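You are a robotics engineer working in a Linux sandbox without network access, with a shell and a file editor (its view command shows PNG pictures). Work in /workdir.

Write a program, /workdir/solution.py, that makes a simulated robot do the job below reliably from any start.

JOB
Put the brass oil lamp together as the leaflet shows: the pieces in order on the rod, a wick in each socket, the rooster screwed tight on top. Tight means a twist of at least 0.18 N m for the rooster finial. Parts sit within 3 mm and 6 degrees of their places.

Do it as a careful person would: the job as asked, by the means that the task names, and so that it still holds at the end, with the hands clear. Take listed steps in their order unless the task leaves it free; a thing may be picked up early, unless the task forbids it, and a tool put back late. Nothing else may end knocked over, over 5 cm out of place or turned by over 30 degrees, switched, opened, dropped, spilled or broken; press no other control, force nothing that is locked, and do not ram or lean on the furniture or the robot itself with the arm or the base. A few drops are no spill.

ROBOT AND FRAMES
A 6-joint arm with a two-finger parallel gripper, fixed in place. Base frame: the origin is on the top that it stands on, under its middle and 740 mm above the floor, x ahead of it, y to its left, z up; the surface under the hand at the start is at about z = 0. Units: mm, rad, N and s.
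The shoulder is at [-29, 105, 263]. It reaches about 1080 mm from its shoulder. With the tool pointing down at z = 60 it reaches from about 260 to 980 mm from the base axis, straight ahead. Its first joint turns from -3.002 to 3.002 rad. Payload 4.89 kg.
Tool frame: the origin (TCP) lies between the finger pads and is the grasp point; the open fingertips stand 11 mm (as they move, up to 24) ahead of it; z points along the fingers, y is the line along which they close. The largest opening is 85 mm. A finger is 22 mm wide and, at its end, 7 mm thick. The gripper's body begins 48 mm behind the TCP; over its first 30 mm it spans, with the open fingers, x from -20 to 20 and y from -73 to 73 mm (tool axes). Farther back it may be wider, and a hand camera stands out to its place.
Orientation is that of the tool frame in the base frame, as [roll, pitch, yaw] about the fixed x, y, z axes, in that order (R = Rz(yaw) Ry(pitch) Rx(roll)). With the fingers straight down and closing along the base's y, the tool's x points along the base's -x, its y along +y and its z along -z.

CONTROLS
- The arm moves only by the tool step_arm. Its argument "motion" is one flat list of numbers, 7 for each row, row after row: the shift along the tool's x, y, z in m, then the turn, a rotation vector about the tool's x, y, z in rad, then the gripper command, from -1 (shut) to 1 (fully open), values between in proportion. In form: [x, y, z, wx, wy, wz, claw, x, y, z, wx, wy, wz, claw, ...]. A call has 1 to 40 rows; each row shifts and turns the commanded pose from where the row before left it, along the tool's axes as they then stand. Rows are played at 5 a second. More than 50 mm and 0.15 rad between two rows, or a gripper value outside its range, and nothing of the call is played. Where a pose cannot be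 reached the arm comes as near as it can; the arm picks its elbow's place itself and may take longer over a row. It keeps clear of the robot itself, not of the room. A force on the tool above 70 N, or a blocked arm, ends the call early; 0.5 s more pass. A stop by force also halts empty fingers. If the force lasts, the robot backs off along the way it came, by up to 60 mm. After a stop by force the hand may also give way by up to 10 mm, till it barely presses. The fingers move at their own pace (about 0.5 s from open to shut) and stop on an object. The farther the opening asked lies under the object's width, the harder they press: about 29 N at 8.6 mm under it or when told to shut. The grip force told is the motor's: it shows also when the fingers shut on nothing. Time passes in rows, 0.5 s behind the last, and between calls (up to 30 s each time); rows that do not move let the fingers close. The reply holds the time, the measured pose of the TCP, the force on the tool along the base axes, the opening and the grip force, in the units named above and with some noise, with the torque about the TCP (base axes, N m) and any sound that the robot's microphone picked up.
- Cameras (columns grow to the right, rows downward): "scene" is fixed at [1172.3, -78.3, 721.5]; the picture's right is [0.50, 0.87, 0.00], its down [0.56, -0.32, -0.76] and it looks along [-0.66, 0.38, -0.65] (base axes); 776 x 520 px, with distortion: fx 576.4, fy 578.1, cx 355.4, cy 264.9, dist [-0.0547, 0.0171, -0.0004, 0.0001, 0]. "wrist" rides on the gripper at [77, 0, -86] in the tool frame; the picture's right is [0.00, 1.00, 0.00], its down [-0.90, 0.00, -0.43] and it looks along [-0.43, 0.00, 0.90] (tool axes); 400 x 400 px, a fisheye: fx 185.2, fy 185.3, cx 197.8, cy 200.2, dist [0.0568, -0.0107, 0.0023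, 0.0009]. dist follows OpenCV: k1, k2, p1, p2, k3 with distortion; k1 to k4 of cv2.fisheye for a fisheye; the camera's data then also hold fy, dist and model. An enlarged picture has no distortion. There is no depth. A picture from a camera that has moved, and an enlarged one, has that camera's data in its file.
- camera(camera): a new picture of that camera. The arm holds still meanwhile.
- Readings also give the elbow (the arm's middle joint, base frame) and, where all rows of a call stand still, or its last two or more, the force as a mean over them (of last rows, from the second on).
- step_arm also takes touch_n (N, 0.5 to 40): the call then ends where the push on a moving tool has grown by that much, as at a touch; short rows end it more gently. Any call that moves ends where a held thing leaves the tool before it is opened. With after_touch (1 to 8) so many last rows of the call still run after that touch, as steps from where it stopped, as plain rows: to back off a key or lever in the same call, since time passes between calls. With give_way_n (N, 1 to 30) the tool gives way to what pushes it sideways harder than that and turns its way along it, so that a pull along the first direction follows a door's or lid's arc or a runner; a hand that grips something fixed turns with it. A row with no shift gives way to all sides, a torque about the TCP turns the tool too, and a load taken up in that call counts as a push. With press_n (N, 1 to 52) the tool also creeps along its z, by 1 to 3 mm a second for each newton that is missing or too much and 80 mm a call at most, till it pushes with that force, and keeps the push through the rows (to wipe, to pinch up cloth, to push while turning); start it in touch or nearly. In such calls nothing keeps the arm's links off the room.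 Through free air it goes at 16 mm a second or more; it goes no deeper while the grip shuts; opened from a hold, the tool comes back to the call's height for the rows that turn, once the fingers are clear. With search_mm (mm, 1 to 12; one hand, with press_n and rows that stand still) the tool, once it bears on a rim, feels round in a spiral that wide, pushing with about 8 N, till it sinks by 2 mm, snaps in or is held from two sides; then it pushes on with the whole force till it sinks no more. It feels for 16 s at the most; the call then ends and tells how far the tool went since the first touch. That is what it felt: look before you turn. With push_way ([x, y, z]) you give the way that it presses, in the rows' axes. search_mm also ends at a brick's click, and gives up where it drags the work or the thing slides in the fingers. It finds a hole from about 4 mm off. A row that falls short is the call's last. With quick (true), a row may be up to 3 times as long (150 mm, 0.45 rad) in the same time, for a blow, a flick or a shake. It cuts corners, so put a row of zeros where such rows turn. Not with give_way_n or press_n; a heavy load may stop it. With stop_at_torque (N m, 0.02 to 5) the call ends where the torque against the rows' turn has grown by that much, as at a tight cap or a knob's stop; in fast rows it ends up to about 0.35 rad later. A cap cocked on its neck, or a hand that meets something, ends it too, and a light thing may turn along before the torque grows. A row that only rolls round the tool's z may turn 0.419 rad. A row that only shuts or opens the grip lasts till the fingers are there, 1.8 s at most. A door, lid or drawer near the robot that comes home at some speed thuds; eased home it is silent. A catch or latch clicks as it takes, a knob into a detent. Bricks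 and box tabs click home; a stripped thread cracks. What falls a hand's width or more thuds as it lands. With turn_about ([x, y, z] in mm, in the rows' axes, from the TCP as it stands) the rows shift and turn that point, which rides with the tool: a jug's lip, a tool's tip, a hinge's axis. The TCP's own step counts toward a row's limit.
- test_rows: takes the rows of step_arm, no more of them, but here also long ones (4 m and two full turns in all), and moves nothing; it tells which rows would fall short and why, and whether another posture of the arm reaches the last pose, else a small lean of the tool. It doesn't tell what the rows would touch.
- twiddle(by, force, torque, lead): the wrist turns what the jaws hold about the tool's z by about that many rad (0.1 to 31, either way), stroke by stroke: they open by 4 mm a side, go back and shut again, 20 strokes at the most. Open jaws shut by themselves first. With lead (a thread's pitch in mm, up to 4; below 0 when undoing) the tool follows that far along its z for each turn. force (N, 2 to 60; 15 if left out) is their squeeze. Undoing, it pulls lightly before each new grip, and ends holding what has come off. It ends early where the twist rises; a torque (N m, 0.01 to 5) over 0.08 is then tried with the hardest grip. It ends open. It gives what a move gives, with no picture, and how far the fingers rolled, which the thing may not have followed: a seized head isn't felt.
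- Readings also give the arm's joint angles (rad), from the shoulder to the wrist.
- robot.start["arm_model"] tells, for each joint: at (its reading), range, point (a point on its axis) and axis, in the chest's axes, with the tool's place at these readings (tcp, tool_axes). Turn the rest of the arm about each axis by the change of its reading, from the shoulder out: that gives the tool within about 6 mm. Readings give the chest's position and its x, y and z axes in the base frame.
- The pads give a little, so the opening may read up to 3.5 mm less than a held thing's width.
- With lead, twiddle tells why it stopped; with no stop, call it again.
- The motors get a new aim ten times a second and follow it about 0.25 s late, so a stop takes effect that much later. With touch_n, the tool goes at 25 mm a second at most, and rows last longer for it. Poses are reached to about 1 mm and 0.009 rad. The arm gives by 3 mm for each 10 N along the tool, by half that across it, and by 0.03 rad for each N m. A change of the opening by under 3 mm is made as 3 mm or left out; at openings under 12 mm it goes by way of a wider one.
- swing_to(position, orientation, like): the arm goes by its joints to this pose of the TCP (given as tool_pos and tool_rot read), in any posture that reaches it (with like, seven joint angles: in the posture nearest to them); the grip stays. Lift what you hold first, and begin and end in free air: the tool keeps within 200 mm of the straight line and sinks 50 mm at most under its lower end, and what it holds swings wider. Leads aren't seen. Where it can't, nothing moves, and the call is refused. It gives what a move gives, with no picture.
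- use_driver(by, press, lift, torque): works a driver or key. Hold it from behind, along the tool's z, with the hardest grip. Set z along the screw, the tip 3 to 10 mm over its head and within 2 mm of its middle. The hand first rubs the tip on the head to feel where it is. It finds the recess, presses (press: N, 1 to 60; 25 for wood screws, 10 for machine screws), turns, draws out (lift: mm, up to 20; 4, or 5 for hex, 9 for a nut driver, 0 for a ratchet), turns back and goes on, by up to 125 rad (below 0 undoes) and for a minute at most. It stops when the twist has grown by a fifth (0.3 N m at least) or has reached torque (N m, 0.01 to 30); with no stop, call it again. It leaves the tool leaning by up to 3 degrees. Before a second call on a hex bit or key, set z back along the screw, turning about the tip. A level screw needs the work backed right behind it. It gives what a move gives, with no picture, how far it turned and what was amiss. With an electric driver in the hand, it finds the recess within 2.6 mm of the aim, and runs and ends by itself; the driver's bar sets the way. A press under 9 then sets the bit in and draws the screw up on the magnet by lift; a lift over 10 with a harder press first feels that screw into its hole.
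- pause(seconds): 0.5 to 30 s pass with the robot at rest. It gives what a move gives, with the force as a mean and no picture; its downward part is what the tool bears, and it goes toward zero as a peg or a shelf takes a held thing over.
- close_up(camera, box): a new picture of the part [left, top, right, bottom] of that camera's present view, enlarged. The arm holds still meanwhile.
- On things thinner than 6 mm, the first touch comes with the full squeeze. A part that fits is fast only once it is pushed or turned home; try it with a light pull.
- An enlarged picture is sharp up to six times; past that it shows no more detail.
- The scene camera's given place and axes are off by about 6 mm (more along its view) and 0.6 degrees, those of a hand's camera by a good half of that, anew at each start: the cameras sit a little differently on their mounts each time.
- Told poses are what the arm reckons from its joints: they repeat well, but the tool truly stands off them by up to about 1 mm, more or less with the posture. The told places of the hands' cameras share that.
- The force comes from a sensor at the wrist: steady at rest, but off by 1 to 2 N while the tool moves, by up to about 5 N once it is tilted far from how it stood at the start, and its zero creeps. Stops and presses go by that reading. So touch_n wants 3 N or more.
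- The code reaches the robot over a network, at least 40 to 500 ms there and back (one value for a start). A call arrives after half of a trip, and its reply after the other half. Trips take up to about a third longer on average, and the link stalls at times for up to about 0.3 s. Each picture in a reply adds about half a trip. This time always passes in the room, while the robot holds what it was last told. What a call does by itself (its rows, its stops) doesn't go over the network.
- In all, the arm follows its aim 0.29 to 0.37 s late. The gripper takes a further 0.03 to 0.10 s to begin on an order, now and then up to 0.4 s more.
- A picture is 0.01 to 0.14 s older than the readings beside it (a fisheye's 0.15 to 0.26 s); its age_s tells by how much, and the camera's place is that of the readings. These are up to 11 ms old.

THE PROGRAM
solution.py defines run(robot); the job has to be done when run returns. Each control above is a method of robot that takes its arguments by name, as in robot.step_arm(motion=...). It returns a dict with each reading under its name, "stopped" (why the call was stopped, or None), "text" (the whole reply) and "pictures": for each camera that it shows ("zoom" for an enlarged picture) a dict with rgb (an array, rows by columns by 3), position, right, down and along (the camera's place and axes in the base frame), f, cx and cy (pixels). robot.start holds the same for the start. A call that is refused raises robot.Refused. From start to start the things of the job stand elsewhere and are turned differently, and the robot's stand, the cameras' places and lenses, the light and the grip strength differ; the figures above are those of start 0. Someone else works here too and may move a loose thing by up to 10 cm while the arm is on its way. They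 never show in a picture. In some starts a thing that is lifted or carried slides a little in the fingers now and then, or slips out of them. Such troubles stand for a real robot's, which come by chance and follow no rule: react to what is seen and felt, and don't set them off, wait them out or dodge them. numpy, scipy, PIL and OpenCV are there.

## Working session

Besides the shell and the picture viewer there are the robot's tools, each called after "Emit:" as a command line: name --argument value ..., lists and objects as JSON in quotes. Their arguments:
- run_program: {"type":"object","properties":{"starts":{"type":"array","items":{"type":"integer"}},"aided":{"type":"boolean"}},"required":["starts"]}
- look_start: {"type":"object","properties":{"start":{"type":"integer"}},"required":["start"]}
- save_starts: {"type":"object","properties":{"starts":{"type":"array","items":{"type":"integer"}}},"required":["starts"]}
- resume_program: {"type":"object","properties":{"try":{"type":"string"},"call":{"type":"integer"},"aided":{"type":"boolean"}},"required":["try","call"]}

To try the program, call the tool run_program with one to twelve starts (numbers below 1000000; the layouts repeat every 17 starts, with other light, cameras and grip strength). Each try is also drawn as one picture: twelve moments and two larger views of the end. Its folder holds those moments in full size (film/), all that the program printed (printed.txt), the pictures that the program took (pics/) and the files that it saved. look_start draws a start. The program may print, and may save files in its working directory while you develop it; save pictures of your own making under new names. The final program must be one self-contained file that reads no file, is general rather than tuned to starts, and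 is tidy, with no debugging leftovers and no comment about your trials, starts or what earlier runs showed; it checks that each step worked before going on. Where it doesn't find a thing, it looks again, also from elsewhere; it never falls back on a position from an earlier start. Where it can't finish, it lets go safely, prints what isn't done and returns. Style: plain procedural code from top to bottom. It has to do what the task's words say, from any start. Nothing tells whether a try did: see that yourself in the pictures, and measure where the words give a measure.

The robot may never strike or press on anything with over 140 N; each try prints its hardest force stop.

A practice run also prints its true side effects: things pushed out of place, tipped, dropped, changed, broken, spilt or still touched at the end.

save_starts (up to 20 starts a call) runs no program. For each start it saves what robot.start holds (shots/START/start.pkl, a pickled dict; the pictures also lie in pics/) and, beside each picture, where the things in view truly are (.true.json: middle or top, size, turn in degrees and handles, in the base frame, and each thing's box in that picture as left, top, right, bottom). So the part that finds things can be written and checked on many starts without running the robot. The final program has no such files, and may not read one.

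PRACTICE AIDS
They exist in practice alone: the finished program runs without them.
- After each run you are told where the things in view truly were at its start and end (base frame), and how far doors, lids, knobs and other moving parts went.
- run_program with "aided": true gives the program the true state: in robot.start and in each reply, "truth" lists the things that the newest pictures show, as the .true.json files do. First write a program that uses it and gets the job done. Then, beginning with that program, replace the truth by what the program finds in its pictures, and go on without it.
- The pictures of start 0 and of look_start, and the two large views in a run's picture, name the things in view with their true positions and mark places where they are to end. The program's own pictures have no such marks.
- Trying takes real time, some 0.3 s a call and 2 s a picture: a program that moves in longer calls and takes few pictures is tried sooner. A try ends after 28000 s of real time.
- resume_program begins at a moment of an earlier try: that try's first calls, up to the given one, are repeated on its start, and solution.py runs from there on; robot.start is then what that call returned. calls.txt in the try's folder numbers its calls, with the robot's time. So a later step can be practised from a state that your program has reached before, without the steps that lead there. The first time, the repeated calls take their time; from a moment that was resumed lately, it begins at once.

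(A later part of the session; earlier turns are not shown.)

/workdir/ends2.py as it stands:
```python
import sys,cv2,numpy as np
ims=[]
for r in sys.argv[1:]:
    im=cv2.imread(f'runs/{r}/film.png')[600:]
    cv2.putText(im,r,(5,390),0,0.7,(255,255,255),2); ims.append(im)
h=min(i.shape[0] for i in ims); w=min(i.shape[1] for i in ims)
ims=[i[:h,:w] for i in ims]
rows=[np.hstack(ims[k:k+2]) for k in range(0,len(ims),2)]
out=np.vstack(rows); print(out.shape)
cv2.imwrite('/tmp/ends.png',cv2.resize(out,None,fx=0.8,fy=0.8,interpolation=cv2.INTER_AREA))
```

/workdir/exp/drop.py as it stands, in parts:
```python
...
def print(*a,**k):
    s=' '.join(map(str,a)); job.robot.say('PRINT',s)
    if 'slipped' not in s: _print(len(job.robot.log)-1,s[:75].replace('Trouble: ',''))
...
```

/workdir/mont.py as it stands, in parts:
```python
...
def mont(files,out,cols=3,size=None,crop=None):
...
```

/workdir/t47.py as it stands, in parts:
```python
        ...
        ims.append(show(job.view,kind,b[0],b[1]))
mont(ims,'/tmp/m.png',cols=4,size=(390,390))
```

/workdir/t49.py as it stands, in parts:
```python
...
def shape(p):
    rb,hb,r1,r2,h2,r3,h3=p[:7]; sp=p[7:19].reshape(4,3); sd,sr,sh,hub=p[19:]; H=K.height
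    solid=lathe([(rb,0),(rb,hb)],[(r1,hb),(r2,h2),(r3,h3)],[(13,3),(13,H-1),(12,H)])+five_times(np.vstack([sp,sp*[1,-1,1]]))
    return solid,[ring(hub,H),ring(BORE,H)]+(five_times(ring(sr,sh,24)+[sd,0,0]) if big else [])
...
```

View /tmp/ends.png

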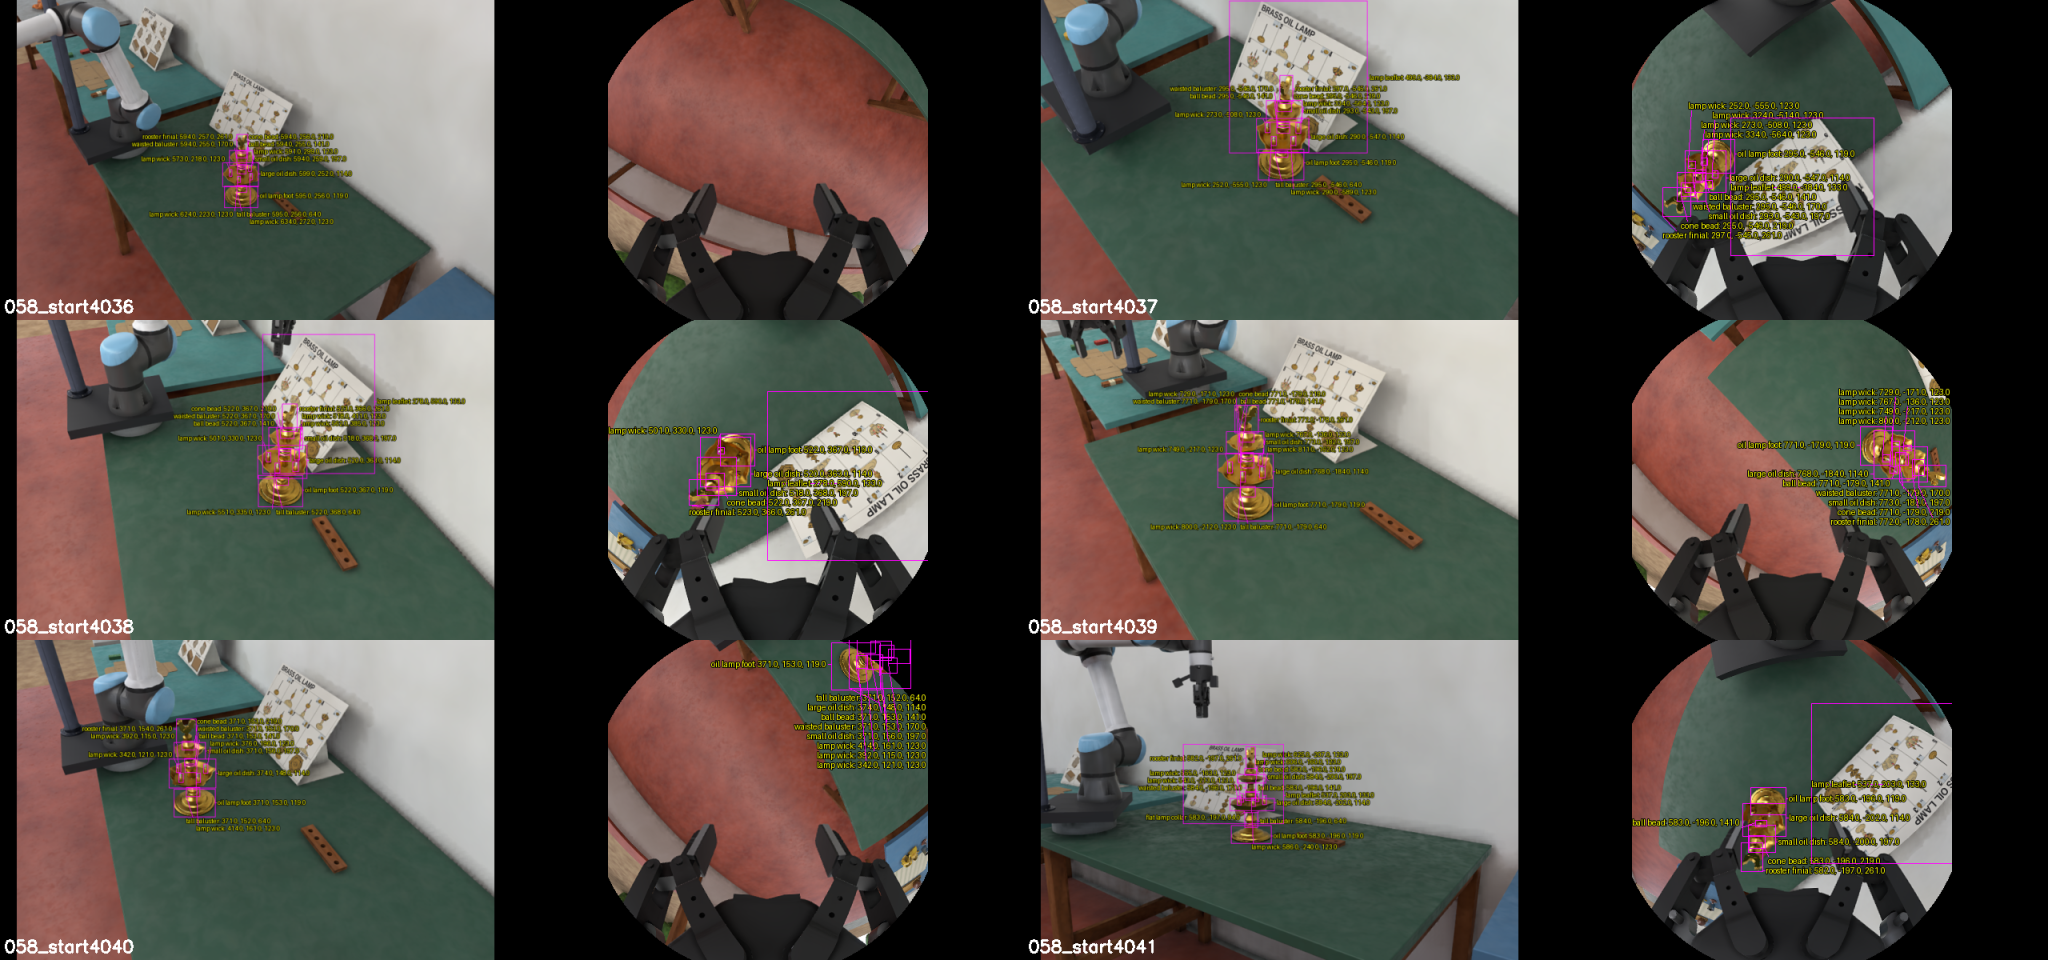

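```bash
cd /workdir && python ends2.py 058_start40{42,43,44,45,46,47}; python - <<'E'
# spout differences from the printed truths
pairs={4036:(41,-174),4037:(-78,-151),4038:(-31,-103),4039:(-30,40),4040:(29,172),4041:(4,4),4042:(134,62),4043:(114,-174),4044:(-1,-143),4045:(68,66),4046:(19,17),4047:(-35,-105)}
print({k:((a-b+36)%72-36) for k,(a,b) in pairs.items()})
E
```

```text
(1200, 2560, 3)
{4036: -1, 4037: 1, 4038: 0, 4039: 2, 4040: 1, 4041: 0, 4042: 0, 4043: 0, 4044: -2, 4045: 2, 4046: 2, 4047: -2}
```

View /tmp/ends.png

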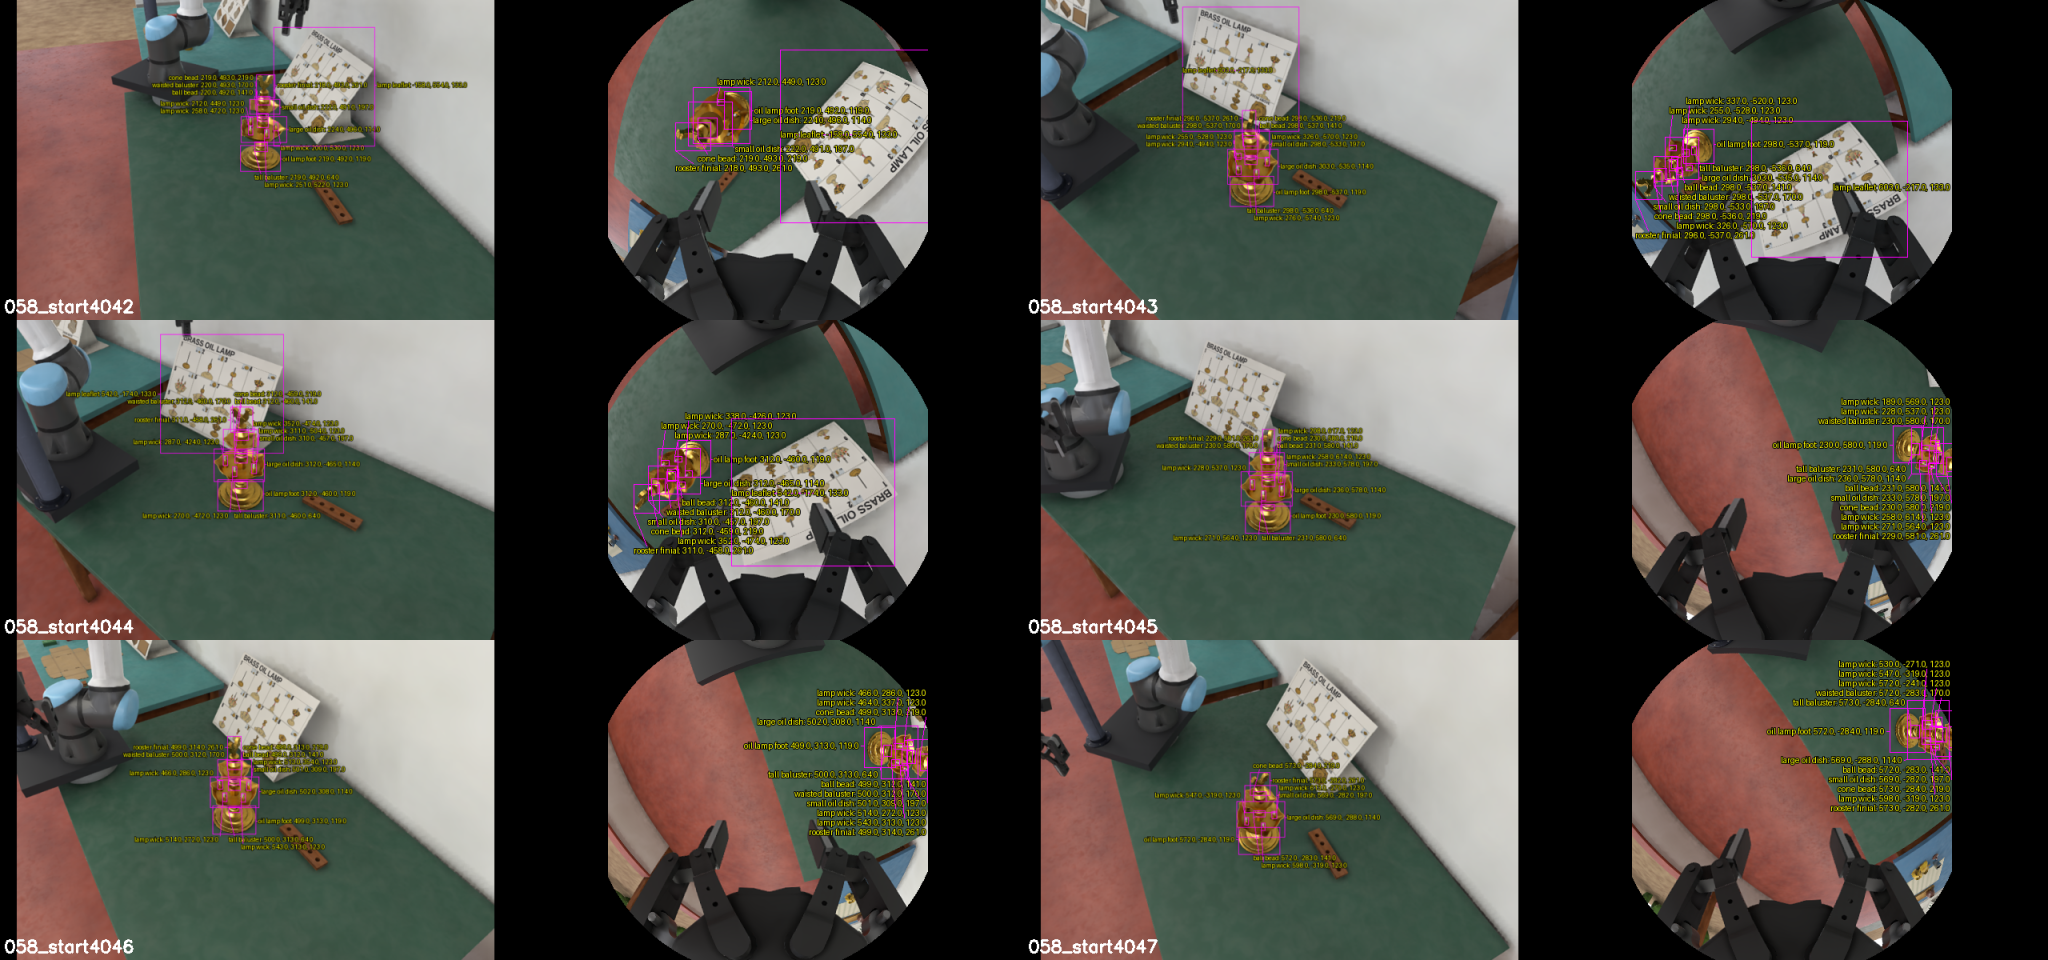

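```bash
cd /workdir; cat mont.py; cat t31.py; for r in 4038 4042 4039 4040 4043; do echo $r; ls runs/058_start$r/pics | grep png | wc -l; ls runs/058_start$r/pics | grep png | head -3; done
```

```text
import cv2,numpy as np,sys,glob
def mont(files,out,cols=3,size=None,crop=None):
    ims=[cv2.imread(x) if isinstance(x,str) else x for x in files]
    if crop: ims=[i[crop[1]:crop[3],crop[0]:crop[2]] for i in ims]
    if size is None: size=(ims[0].shape[1],ims[0].shape[0])
    res=[]
    for i in ims:
        s=min(size[0]/i.shape[1],size[1]/i.shape[0])
        j=cv2.resize(i,(int(i.shape[1]*s),int(i.shape[0]*s)),interpolation=cv2.INTER_AREA if s<1 else cv2.INTER_CUBIC)
        c=np.zeros((size[1],size[0],3),np.uint8); c[:j.shape[0],:j.shape[1]]=j; res.append(c)
    while len(res)%cols: res.append(np.zeros_like(res[0]))
    cv2.imwrite(out,np.vstack([np.hstack(res[i:i+cols]) for i in range(0,len(res),cols)]))
import sys,glob,json,numpy as np
from lib import *
np.set_printoptions(precision=2,suppress=True,linewidth=200)
r=sys.argv[1]; lo,hi=int(sys.argv[2]),int(sys.argv[3])
w=json.load(open(f'runs/{r}/pics/000_wrist.json')); A0=np.diag([-1.,1,-1]); told=A0.T@camera_axes(w)
for f in sorted(glob.glob(f'runs/{r}/pics/*_zoom.json')):
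    n=int(f.split('/')[-1].split('_')[0])
    if not lo<=n<=hi: continue
    j=json.load(open(f)); im=cv2.imread(f[:-4]+'png')
    if im.shape[1]!=400: print(n,'scene'); continue
    ax=camera_axes(j)@told.T; p=np.array(j['position'])-ax@[77,0,-86]; pose=pose_of(p,ax)
    print(n,pose,'q',solve_arm(pose[None])[0][0])
4038
126
000_scene.png
000_wrist.png
002_scene.png
4042
127
000_scene.png
000_wrist.png
002_scene.png
4039
149
000_scene.png
000_wrist.png
002_scene.png
4040
162
000_scene.png
000_wrist.png
002_scene.png
4043
134
000_scene.png
000_wrist.png
002_scene.png
```

```bash
cd /workdir && python - <<'E'
import glob,cv2,numpy as np
from mont import mont
ims=[]
for r in (4038,4042):
    fs=sorted(glob.glob(f'runs/058_start{r}/pics/*_zoom.png'))
    fs=[f for f in fs if cv2.imread(f).shape[1]==400]
    n=len(fs)
    for f in fs[int(n*0.42):int(n*0.72)]:
        im=cv2.imread(f); cv2.putText(im,f'{r} '+f.split('/')[-1][:3],(5,30),0,1,(255,255,255),2); ims.append(im)
print(len(ims))
mont(ims,'/tmp/m.png',cols=11,size=(180,180))
E
```

```text
61
```

View /tmp/m.png

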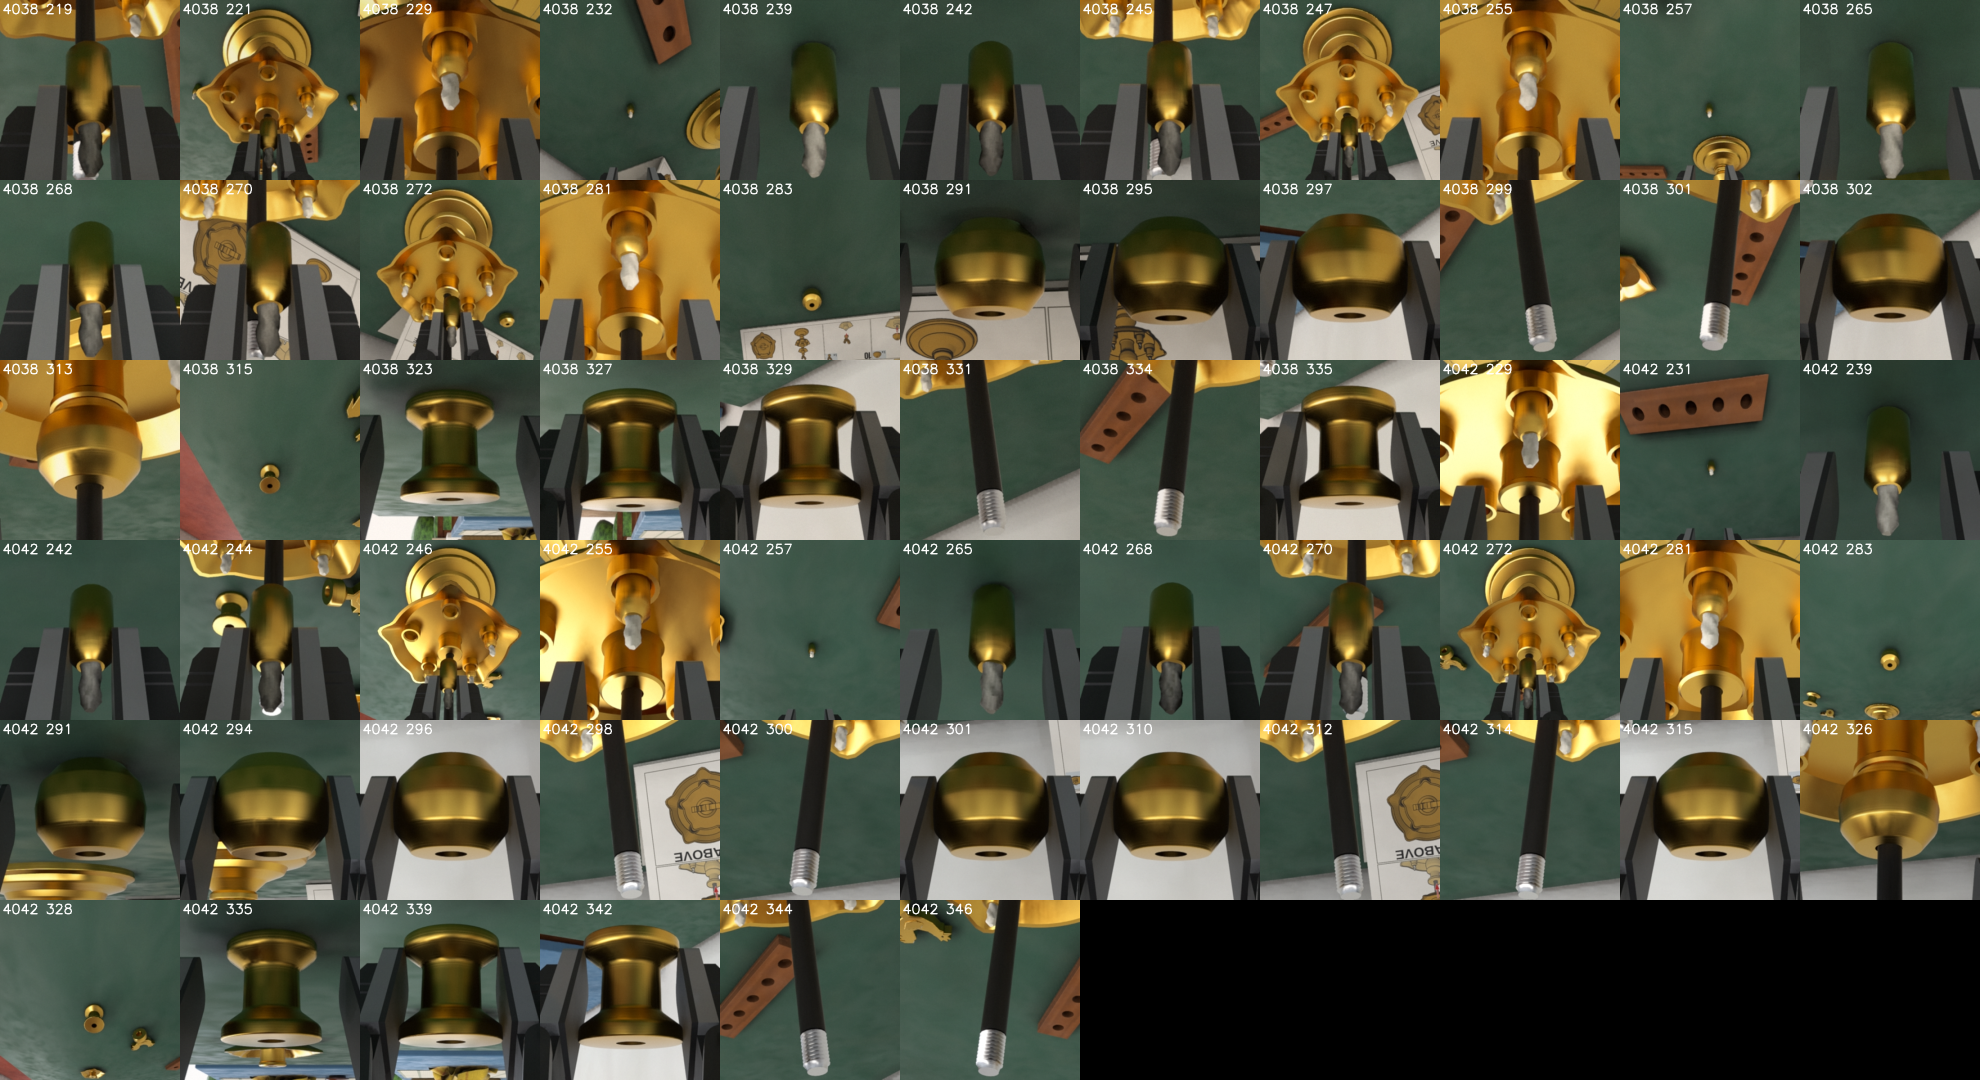

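```bash
cd /workdir && python - <<'E'
import glob,cv2,numpy as np
from mont import mont
ims=[]
for r,lo,hi in ((4039,0,14),(4040,0,14),(4043,None,None)):
    fs=sorted(glob.glob(f'runs/058_start{r}/pics/*_zoom.png'))
    fs=[f for f in fs if cv2.imread(f).shape[1]==400]
    n=len(fs)
    sel=fs[lo:hi] if lo is not None else fs[int(n*0.66):int(n*0.66)+14]
    for f in sel:
        im=cv2.imread(f); cv2.putText(im,f'{r} '+f.split('/')[-1][:3],(5,30),0,1,(255,255,255),2); ims.append(im)
print(len(ims))
mont(ims,'/tmp/m.png',cols=7,size=(230,230))
E
```

```text
42
```

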